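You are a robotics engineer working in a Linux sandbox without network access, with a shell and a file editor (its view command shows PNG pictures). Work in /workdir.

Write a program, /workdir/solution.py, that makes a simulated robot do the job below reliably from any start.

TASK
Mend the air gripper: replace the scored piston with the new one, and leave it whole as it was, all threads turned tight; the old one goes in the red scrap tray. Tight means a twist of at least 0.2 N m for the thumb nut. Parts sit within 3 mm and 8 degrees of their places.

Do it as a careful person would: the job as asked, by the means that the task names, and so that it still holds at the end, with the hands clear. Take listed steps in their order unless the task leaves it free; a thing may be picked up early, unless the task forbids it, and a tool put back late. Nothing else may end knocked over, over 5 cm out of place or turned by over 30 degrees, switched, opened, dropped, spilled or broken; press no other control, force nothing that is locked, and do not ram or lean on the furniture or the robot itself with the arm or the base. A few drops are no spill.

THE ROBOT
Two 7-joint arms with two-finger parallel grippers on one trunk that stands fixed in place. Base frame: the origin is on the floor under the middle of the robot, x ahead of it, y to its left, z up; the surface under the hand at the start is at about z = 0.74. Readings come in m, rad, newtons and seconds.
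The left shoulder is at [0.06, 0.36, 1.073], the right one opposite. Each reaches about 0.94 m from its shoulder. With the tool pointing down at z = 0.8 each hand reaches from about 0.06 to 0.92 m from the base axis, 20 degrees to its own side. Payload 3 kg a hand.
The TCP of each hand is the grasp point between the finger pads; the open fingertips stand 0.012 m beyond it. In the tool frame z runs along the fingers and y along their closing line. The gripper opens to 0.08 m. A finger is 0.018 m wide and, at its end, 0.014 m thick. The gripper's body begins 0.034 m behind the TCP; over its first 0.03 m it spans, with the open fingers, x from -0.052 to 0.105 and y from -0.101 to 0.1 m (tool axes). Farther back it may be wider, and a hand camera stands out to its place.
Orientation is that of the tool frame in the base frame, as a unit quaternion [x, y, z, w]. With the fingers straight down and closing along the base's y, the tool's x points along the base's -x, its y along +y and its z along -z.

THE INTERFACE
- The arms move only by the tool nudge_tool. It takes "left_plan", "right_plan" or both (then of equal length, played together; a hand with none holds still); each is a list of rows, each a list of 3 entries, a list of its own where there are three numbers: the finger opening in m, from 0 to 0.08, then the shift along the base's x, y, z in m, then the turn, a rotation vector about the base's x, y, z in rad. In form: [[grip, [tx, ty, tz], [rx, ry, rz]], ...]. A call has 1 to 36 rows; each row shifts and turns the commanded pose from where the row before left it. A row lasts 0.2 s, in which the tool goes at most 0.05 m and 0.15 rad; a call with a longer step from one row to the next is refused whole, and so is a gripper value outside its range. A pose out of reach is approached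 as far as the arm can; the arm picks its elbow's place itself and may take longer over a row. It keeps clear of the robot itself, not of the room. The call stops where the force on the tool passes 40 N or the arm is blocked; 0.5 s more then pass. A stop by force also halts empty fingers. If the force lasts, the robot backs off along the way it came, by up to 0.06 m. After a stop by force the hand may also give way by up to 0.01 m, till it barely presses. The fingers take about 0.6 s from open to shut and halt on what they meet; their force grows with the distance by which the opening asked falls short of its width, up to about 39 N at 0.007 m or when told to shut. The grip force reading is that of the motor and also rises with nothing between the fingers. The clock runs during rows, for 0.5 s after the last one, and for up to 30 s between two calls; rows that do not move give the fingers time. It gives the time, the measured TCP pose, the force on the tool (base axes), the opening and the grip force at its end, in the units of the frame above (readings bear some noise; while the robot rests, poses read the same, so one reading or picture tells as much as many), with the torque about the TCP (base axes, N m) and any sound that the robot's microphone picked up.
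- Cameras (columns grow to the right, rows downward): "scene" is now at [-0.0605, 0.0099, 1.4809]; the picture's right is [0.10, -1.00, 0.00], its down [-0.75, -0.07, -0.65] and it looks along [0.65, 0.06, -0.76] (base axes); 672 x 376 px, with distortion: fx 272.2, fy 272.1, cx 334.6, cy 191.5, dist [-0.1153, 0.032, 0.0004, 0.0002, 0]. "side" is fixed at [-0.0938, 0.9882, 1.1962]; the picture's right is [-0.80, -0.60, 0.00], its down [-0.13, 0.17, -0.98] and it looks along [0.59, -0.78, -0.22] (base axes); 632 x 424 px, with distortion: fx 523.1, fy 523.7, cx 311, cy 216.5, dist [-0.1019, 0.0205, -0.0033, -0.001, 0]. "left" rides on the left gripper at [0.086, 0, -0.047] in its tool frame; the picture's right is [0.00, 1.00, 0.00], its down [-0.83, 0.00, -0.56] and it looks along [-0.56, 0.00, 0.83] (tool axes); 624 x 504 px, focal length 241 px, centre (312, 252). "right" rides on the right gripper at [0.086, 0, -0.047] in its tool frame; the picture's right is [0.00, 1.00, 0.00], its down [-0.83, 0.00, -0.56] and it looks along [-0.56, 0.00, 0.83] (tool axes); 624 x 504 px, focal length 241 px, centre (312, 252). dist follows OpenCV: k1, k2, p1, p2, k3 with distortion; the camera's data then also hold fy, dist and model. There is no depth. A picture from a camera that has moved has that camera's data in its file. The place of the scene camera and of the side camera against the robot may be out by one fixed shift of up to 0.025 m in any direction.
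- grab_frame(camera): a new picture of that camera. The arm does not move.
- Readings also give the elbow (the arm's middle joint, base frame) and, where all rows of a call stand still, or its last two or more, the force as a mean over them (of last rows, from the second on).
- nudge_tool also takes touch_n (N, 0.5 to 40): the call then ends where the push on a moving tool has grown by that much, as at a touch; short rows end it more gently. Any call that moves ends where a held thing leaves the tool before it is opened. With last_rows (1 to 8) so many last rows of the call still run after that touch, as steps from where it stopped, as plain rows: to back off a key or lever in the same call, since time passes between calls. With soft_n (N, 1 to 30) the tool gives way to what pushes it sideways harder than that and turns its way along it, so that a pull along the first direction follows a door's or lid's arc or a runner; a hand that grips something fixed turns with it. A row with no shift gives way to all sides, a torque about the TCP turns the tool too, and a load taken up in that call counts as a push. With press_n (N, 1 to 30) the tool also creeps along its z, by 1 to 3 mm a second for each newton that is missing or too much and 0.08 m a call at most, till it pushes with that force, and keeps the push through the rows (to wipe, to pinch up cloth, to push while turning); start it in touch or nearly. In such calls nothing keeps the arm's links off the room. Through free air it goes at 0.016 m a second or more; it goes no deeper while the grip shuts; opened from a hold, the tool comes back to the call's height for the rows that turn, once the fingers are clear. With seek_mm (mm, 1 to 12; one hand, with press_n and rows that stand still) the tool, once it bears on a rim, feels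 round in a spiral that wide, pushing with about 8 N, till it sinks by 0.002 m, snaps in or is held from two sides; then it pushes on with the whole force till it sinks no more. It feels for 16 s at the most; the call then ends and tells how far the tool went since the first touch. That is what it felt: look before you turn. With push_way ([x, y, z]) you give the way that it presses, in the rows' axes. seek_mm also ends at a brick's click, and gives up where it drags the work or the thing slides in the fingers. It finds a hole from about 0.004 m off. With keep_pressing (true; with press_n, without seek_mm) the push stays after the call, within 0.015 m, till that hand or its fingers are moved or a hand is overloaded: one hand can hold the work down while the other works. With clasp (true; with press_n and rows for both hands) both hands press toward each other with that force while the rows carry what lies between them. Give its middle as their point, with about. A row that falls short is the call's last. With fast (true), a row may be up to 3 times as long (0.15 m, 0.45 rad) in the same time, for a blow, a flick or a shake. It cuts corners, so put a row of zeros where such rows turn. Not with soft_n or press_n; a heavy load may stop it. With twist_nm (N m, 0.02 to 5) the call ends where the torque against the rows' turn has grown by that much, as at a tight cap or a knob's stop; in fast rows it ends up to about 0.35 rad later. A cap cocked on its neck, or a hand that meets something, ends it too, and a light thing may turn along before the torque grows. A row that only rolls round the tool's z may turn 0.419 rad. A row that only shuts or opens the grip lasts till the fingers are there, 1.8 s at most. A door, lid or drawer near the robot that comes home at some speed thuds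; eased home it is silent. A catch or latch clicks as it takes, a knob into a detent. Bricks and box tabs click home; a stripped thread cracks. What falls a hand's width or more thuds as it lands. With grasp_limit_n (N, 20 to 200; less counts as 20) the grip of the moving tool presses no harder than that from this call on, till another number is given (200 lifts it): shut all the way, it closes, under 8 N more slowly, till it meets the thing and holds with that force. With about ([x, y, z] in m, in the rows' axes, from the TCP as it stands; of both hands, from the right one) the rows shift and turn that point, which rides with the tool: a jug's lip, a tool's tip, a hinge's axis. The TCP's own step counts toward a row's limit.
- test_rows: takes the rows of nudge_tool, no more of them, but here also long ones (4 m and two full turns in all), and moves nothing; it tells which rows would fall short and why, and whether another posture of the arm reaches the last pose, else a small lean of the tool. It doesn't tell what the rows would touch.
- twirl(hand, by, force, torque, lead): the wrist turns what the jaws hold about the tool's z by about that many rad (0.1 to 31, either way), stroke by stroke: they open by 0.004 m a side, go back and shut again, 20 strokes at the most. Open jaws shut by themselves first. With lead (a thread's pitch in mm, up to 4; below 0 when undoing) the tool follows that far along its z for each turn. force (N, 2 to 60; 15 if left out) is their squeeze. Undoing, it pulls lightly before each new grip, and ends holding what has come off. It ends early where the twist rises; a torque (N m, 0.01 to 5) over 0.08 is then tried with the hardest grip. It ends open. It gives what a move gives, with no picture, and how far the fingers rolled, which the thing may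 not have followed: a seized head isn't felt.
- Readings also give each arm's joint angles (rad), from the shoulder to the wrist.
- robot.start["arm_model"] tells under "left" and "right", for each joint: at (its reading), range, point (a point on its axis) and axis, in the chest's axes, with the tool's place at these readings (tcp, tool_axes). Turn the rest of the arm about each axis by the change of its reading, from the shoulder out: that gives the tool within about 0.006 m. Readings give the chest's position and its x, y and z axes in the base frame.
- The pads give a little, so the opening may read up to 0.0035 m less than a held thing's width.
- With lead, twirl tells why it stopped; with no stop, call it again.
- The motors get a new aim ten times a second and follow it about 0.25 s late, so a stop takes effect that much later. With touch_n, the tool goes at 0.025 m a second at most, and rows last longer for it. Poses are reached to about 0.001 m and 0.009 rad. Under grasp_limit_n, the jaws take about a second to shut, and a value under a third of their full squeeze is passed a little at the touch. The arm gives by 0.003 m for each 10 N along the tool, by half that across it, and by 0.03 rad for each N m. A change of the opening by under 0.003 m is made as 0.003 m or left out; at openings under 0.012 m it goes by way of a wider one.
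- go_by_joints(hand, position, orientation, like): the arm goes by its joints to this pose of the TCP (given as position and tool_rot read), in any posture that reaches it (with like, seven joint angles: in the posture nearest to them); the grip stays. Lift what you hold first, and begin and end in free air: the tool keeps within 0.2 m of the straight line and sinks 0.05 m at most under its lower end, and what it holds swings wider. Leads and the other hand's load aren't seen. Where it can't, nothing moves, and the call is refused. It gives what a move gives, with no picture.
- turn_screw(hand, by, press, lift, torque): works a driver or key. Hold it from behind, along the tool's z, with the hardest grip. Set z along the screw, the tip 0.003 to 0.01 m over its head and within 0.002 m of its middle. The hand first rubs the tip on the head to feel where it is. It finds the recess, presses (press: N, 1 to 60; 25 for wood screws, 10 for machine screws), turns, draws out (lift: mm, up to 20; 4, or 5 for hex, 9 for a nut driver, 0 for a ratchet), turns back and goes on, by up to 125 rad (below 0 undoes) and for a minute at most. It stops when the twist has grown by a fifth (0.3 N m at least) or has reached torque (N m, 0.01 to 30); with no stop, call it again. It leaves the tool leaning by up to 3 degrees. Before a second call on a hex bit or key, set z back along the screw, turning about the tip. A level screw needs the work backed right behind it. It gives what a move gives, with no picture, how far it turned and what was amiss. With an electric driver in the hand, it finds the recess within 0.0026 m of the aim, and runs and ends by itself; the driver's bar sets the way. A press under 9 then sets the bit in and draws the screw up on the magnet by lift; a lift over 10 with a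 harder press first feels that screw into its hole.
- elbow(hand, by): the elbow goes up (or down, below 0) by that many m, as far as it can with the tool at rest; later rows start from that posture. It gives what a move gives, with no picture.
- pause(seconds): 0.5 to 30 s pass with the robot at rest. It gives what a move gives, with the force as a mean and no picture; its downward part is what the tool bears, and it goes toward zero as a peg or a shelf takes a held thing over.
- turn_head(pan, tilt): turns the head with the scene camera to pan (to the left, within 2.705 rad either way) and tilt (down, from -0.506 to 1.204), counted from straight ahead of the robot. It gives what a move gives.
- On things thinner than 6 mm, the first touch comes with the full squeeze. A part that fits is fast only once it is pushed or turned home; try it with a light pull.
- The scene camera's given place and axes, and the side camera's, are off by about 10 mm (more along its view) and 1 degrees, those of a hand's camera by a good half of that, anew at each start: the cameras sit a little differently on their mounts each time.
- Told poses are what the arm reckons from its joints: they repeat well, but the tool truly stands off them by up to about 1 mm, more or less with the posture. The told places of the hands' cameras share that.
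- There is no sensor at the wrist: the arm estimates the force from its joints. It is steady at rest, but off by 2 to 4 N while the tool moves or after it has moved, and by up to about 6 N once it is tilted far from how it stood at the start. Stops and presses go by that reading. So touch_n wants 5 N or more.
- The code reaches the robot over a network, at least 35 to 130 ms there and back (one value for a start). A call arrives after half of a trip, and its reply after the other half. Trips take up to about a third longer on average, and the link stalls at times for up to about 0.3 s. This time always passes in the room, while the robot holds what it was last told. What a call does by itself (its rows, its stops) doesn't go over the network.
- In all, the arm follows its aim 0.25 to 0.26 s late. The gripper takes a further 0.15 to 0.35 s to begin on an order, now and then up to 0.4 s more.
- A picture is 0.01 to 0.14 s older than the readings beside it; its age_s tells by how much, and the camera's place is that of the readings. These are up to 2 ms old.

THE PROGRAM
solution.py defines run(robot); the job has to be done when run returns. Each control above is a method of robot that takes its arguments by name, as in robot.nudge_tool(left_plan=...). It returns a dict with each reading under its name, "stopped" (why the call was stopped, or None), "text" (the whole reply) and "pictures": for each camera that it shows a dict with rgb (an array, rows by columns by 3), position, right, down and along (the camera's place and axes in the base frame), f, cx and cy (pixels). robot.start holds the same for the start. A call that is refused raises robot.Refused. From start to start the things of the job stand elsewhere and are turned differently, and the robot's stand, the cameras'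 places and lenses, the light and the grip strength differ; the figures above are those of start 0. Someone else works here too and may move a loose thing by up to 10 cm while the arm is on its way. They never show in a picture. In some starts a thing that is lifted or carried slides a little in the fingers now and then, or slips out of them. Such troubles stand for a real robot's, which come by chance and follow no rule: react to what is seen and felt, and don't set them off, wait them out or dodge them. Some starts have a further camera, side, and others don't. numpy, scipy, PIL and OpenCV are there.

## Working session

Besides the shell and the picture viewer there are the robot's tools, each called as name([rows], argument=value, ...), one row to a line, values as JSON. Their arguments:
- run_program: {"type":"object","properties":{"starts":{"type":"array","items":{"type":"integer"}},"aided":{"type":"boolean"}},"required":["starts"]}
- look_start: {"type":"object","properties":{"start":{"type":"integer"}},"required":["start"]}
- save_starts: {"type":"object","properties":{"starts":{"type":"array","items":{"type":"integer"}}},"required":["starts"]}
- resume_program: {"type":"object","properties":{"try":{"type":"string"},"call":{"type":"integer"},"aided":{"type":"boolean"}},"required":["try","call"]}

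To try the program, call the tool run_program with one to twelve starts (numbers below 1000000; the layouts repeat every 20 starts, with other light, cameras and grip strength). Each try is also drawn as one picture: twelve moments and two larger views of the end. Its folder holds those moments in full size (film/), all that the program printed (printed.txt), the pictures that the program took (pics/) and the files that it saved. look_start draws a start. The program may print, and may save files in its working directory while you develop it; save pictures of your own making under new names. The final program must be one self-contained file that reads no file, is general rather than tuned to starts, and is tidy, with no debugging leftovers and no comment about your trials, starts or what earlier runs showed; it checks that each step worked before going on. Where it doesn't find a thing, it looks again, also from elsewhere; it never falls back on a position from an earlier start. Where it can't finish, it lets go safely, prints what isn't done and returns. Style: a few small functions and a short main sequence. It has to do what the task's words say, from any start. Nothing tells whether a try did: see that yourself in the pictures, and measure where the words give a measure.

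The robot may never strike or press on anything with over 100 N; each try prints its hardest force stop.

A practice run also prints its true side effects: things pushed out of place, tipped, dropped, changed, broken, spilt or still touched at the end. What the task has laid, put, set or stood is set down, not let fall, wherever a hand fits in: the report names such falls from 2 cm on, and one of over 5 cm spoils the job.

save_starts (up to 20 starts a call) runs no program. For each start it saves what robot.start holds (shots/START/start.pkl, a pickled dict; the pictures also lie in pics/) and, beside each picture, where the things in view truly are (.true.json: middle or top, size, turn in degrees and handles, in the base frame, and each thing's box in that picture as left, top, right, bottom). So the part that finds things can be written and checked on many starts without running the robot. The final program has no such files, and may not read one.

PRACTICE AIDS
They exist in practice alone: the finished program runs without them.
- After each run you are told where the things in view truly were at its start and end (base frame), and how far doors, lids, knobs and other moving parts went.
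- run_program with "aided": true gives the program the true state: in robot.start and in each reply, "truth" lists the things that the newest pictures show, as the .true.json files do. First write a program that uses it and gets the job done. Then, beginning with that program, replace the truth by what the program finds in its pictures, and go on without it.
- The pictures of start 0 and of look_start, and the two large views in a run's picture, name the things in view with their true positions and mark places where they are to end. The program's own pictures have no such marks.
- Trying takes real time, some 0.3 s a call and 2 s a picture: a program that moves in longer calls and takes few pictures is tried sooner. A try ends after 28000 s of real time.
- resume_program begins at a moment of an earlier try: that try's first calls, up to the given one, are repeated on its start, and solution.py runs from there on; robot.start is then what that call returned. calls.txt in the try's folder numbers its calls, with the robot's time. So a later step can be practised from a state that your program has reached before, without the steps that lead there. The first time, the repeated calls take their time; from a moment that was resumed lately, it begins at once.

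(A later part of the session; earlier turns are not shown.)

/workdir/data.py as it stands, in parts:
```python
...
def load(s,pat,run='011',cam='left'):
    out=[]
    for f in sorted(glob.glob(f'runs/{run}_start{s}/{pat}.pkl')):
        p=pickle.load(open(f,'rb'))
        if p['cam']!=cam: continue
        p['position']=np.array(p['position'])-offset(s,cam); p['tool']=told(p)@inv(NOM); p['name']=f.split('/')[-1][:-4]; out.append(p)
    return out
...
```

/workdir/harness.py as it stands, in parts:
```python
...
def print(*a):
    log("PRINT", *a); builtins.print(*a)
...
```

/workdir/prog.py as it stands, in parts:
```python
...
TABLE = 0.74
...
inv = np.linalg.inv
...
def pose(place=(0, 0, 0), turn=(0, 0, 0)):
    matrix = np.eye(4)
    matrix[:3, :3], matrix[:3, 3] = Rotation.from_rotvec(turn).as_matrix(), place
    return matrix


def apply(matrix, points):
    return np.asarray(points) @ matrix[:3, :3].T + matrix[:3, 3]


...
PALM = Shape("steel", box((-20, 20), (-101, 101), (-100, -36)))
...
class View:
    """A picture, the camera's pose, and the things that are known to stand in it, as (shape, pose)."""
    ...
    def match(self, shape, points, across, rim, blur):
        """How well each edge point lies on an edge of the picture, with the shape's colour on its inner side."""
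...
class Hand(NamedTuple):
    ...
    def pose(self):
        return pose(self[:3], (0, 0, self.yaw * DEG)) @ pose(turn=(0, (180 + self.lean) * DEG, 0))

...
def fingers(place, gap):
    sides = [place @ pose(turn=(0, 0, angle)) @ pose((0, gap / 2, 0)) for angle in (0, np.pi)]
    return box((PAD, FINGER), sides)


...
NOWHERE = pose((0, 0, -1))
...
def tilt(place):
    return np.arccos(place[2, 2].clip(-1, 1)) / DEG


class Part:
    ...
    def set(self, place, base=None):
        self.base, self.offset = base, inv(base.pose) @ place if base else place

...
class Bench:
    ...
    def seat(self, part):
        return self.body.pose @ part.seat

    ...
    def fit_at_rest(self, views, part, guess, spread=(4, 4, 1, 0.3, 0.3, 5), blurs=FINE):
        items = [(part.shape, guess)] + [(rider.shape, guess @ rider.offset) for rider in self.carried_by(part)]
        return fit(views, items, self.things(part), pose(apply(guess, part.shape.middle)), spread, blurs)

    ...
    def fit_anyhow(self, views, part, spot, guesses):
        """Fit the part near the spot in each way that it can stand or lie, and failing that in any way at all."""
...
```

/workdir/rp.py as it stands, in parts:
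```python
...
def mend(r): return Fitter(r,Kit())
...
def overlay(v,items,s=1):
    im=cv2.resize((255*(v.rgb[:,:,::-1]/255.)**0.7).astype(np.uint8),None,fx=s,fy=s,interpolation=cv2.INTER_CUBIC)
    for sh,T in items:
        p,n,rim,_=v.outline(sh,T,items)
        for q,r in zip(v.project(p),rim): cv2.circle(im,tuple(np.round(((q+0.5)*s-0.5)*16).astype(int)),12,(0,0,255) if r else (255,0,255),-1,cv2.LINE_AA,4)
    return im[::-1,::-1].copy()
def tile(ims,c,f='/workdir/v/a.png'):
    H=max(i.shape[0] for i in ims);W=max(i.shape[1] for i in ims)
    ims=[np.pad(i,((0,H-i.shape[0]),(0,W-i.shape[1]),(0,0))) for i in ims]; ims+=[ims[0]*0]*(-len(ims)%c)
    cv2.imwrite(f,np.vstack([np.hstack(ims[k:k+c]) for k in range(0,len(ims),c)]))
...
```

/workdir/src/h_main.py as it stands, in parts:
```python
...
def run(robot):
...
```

View /workdir/v/a.png

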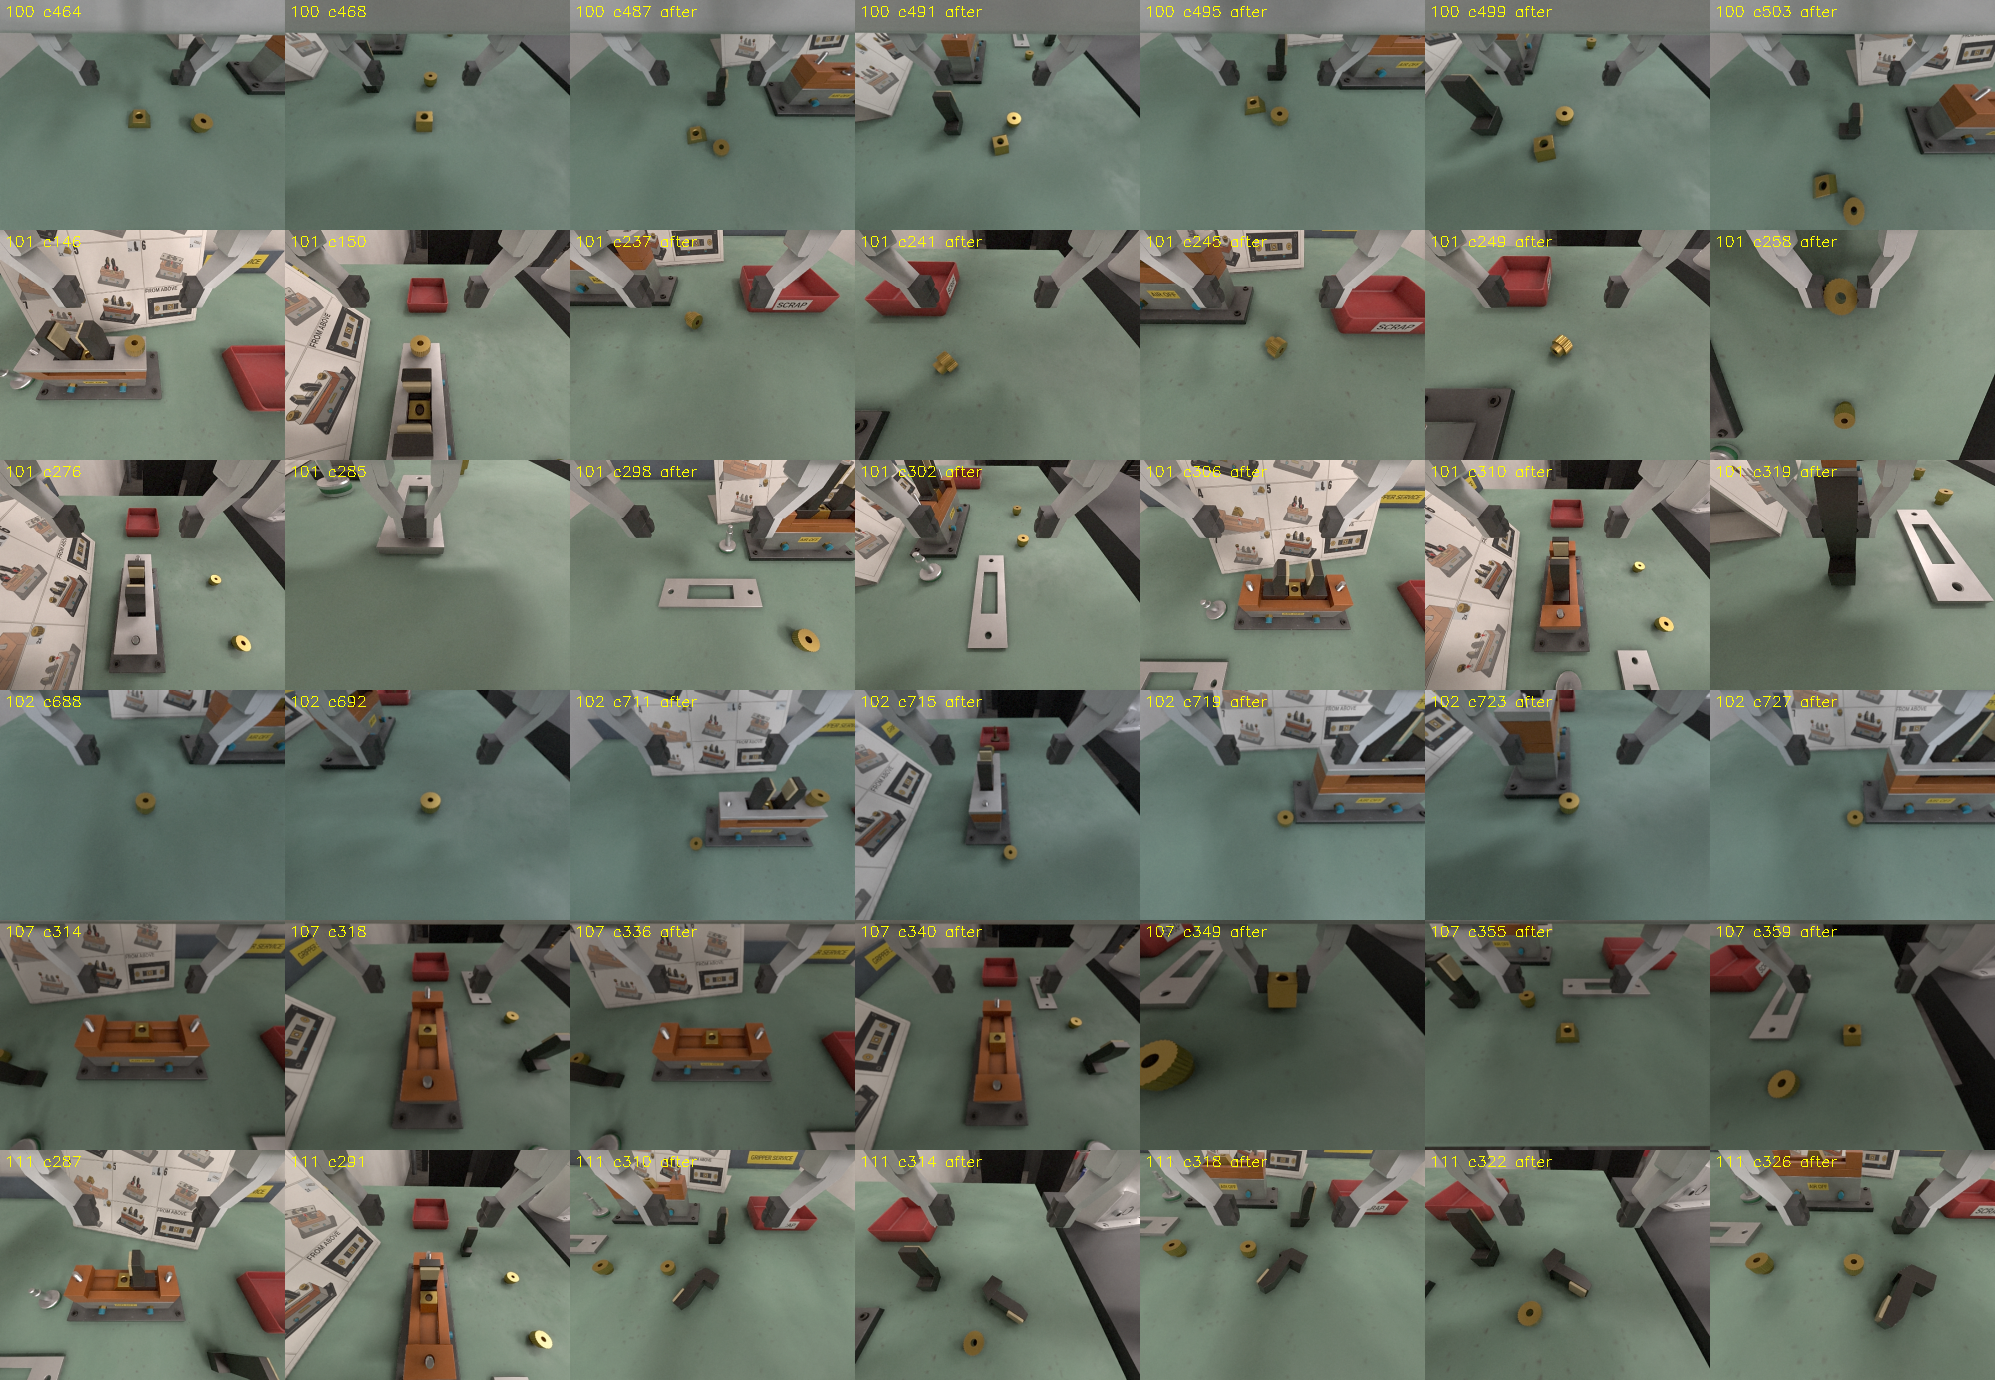

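View /workdir/v/b.png

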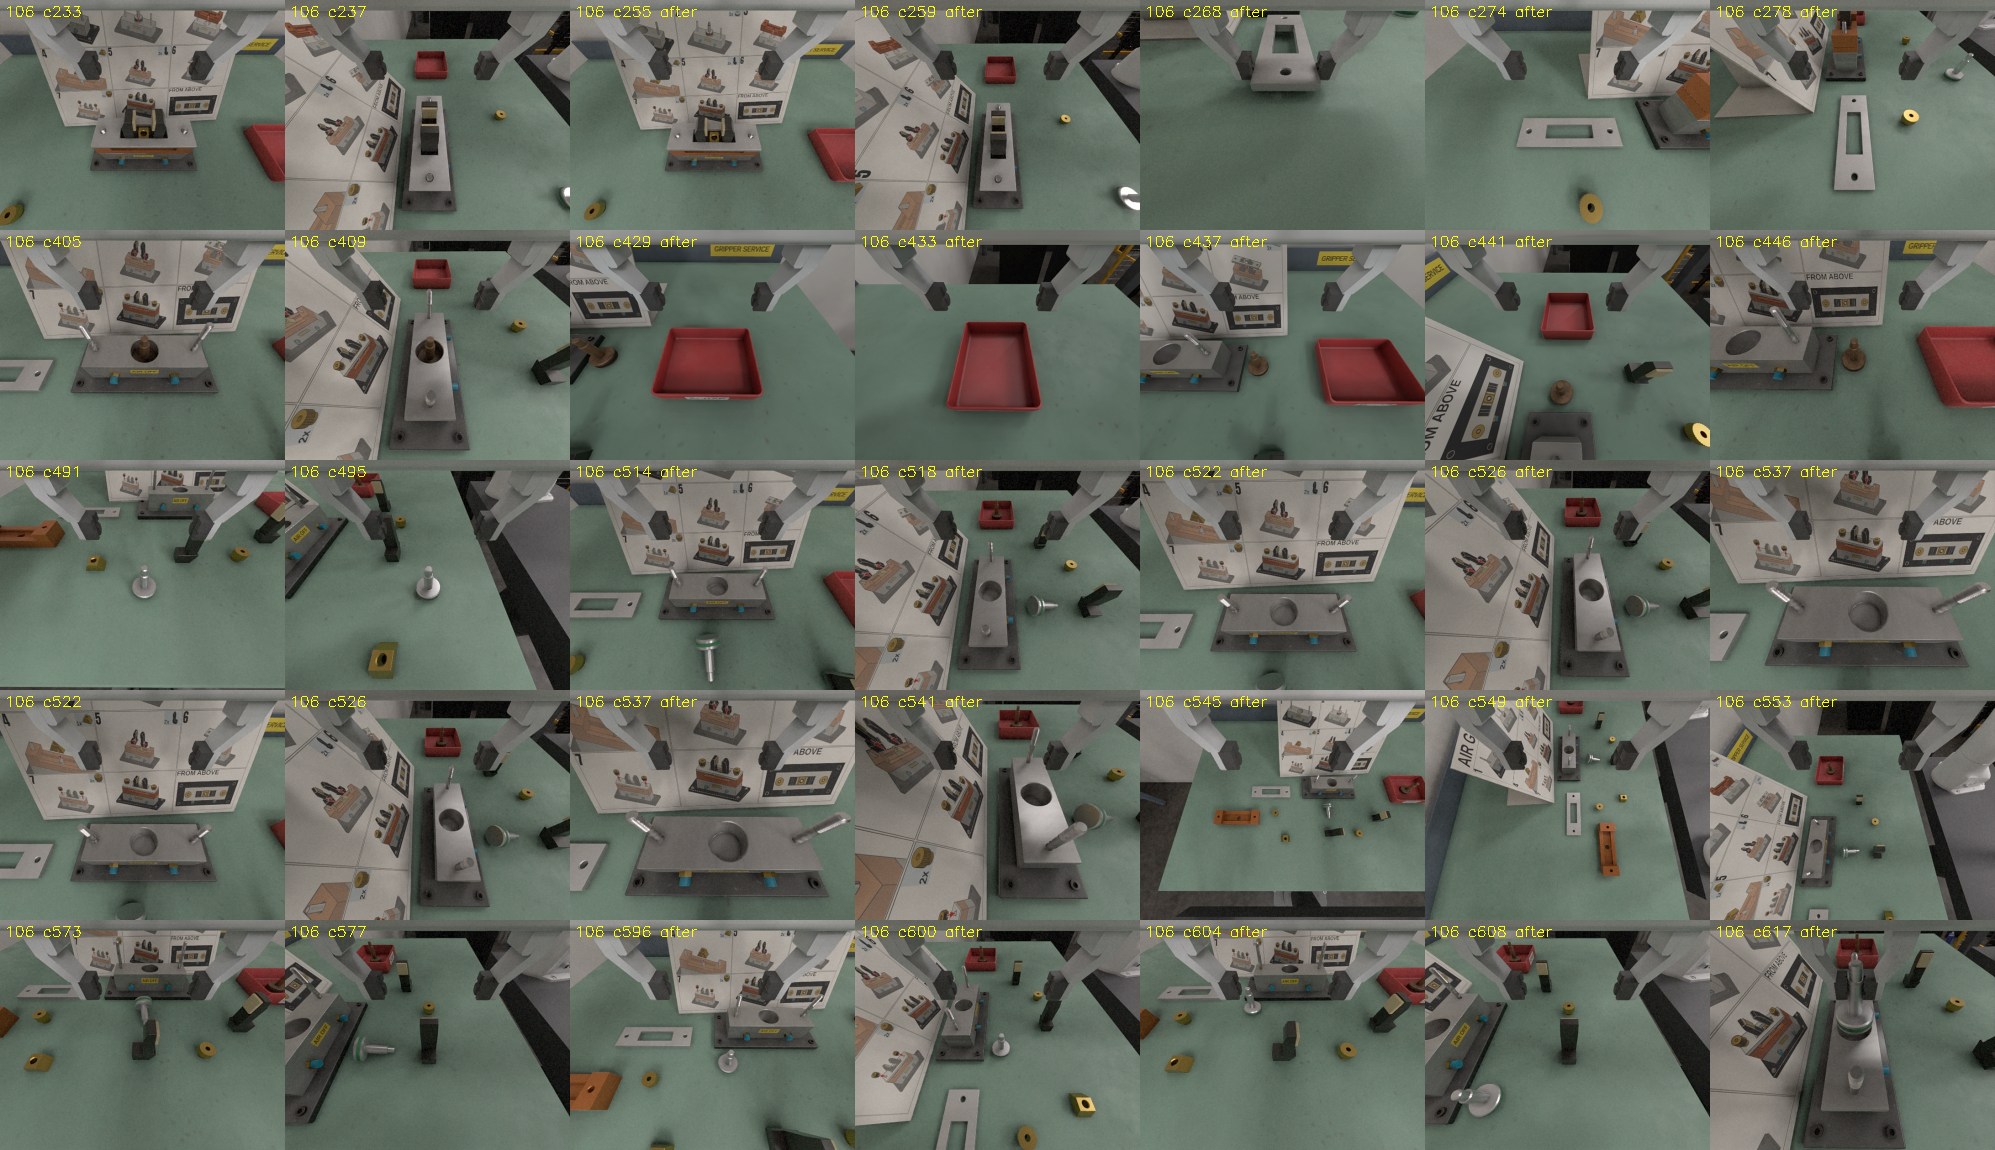

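save_starts(starts=[106,110])

```text
shots/106: start.pkl, pics/000_scene.true.json, pics/000_right.true.json, pics/000_left.true.json, pics/000_side.true.json
shots/110: start.pkl, pics/000_scene.true.json, pics/000_right.true.json, pics/000_left.true.json, pics/000_side.true.json
```

```bash
cd /workdir; cat > cl.py <<'E'
# views of a clean run, from its saved pictures
from rp import *
import json
class Clean:
    def __init__(s,run):
        s.start=pickle.load(open(f'shots/{run.split("start")[1]}/start.pkl','rb')); s.f=mend(s)
        G=[int(l.split()[0]) for l in open(f'runs/{run}/calls.txt') if 'grab_frame' in l]
        F=[f for f in sorted(glob.glob(f'runs/{run}/pics/*_*.png'),key=lambda f:int(f.split('/')[-1].split('_')[0])) if '/000_' not in f]
        s.F=dict(zip(G,F))
    @staticmethod
    def told(j):
        T=np.eye(4); T[:3,:3]=Rotation.from_matrix(np.array([j['right'],j['down'],j['along']]).T).as_matrix(); T[:3,3]=j['position']; return T
    def view(s,c,gap=0.08):
        f=s.F[c]; side='left' if 'left' in f else 'right'; arm=s.f.arms[side=='right']; j=json.load(open(f[:-3]+'json'))
        T0=pose(s.start[side+'_position'],Rotation.from_quat(s.start[side+'_tool_rot']).as_rotvec())
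        tool=s.told(j)@inv(inv(T0)@s.told(s.start['pictures'][side])); j['rgb']=cv2.imread(f)[:,:,::-1].copy()
        v=View(j,tool@arm.mount,[(PALM,tool),*fingers(tool,gap)]); v.tool=tool; return v
E
cat > t42.py <<'E'
from cl import *
c=Clean('025_start106'); f=c.f; f.bare[:]=True; f.body.set(pose((0.62,-0.05,TABLE)))
for q in f.parts[3:]: q.set(NOWHERE)
part=f.parts[2]; part.set(pose((0.60,-0.045,0.85))); ims=[]
for ns in ((514,518),(522,526),(537,541)):
    V=[c.view(n) for n in ns]; spot=V[0].tool[:3,3]-(0,0,0.09); print('spot',spot)
    for k in range(3):
        r=f.fit_anyhow(V,part,spot,(f.seat(part),)); print('  ',round(r.match,2),int(r.length),apply(r.place,part.shape.middle)*1000,tilt(r.place).round())
    print('  seat',f.fit_at_rest(V,part,f.seat(part)).match)
    ims+=[overlay(v,[(part.shape,r.place)],1) for v in V]
tile(ims,3)
E
timeout 500 python3 t42.py
```

```text
spot [ 0.6  -0.04  0.84]
   0.43 995 [657.2  -49.38 822.81] 78.0
   0.43 1011 [656.93 -48.82 823.81] 77.0
   0.45 1022 [657.27 -50.02 821.02] 79.0
  seat 0.3006859732871074
spot [ 0.66 -0.05  0.82]
   0.41 709 [671.12 -50.74 759.7 ] 95.0
   0.4 810 [669.89 -36.33 770.71] 95.0
   0.42 876 [675.63 -58.02 776.85] 118.0
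  seat 0.28449462989401075
spot [ 0.67 -0.04  0.77]
   0.43 1025 [715.94 -52.14 765.85] 66.0
   0.43 1044 [713.44 -55.48 769.09] 63.0
   0.44 1044 [717.75 -43.38 765.2 ] 68.0
  seat 0.30302055656504934
```

View /workdir/v/a.png

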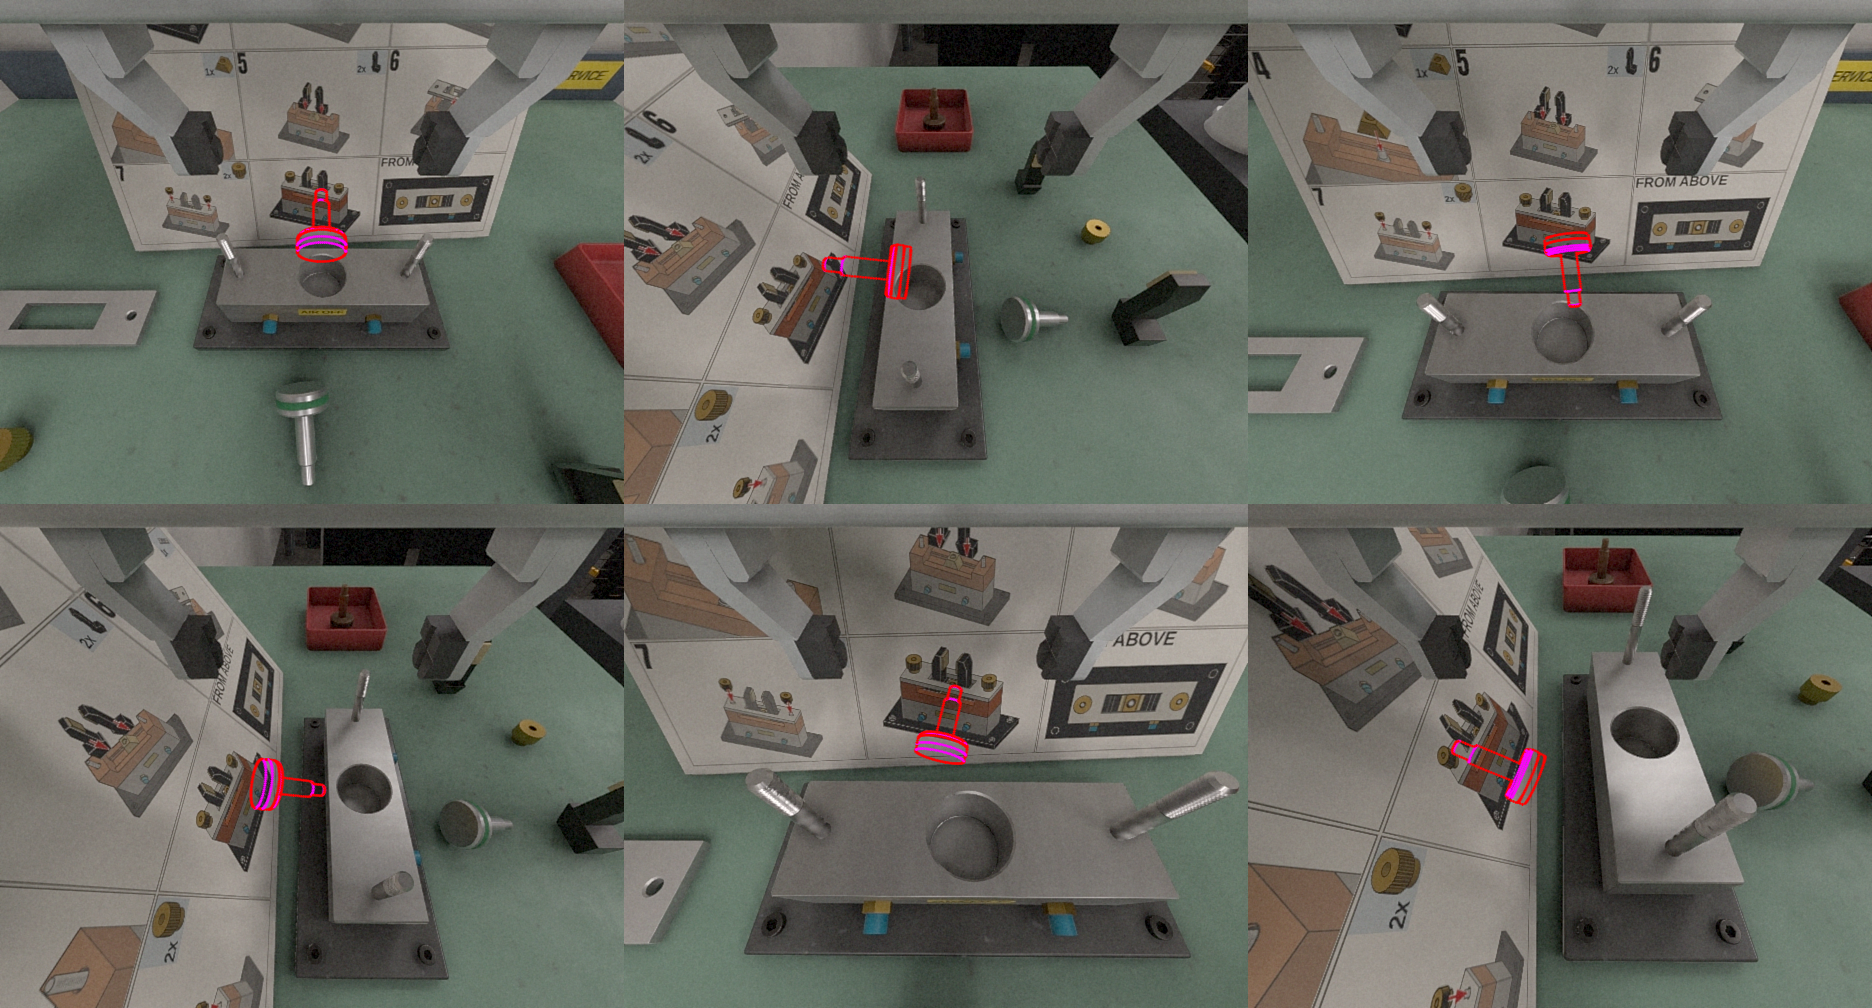

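```bash
cd /workdir; cat > t43.py <<'E'
import re,glob,collections,numpy as np
D=collections.defaultdict(list)
for f in glob.glob('runs/02[0-4]_start*/log.txt'):
    for l in open(f):
        m=re.match(r'  (anyhow|fit) (\S+) (?:moved (\S+) )?(.*) at \[(\S+) (\S+) (\S+)\] h\S+ t(\d+) ERR \[(\S+) (\S+) (\S+)\]',l)
        if not m or (m[3] and float(m[3])>4): continue
        e=np.linalg.norm([float(m[i]) for i in (9,10,11)])
        if 7<e<15: continue
        D[m[4],'good' if e<7 else 'BAD',m[1]].append(float(m[2]))
for k in sorted(D):
    v=np.sort(D[k]); print(k,len(v),v[:7] if k[1]=='good' else v[-7:],np.median(v).round(2))
E
python3 t43.py
```

```text
('air gripper', 'good', 'anyhow') 38 [0.68 0.7  0.72 0.73 0.75 0.76 0.76] 0.79
('cover plate', 'BAD', 'anyhow') 1 [0.29] 0.29
('cover plate', 'BAD', 'fit') 4 [0.35 0.37 0.43 0.44] 0.4
('cover plate', 'good', 'anyhow') 38 [0.72 0.81 0.89 0.9  0.92 0.93 0.95] 1.0
('cover plate', 'good', 'fit') 228 [0.7  0.71 0.71 0.71 0.71 0.71 0.71] 0.98
('guide plate', 'BAD', 'anyhow') 7 [0.28 0.38 0.38 0.4  0.43 0.43 0.44] 0.4
('guide plate', 'BAD', 'fit') 9 [0.19 0.22 0.28 0.28 0.29 0.34 0.38] 0.28
('guide plate', 'good', 'anyhow') 35 [0.48 0.59 0.6  0.62 0.63 0.64 0.66] 0.7
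('guide plate', 'good', 'fit') 169 [0.49 0.61 0.63 0.63 0.64 0.64 0.64] 0.76
('jaw', 'BAD', 'anyhow') 109 [0.4  0.4  0.41 0.44 0.49 0.51 0.58] 0.29
('jaw', 'BAD', 'fit') 23 [0.34 0.36 0.42 0.46 0.48 0.49 0.5 ] 0.25
('jaw', 'good', 'anyhow') 111 [0.52 0.56 0.58 0.59 0.61 0.63 0.63] 0.78
('jaw', 'good', 'fit') 603 [0.38 0.6  0.6  0.61 0.62 0.62 0.62] 0.76
('new piston', 'BAD', 'anyhow') 110 [0.47 0.47 0.47 0.49 0.49 0.49 0.51] 0.27
('new piston', 'BAD', 'fit') 29 [0.45 0.45 0.45 0.45 0.45 0.47 0.47] 0.0
('new piston', 'good', 'anyhow') 53 [0.39 0.51 0.62 0.66 0.67 0.67 0.67] 0.71
('new piston', 'good', 'fit') 116 [0.54 0.54 0.55 0.56 0.57 0.58 0.58] 0.7
('scored piston', 'BAD', 'anyhow') 5 [0.25 0.3  0.39 0.4  0.46] 0.39
('scored piston', 'BAD', 'fit') 5 [0.05 0.06 0.09 0.28 0.45] 0.09
('scored piston', 'good', 'anyhow') 30 [0.45 0.45 0.5  0.5  0.51 0.52 0.53] 0.56
('scored piston', 'good', 'fit') 96 [0.48 0.5  0.52 0.54 0.54 0.54 0.55] 0.63
('scrap tray', 'good', 'anyhow') 38 [0.64 0.64 0.65 0.66 0.66 0.66 0.66] 0.71
('scrap tray', 'good', 'fit') 95 [0.64 0.64 0.64 0.65 0.65 0.65 0.65] 0.68
('thumb nut', 'BAD', 'fit') 2 [0.05 0.16] 0.11
('thumb nut', 'good', 'anyhow') 49 [0.7  0.72 0.73 0.74 0.74 0.76 0.77] 0.88
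('thumb nut', 'good', 'fit') 387 [0.71 0.73 0.73 0.74 0.74 0.75 0.75] 0.85
('wedge', 'BAD', 'anyhow') 4 [0.37 0.38 0.92 0.99] 0.65
('wedge', 'BAD', 'fit') 2 [0.27 0.36] 0.32
('wedge', 'good', 'anyhow') 15 [0.53 0.65 0.68 0.7  0.73 0.73 0.74] 0.76
('wedge', 'good', 'fit') 153 [0.61 0.61 0.62 0.63 0.63 0.63 0.63] 0.72
```

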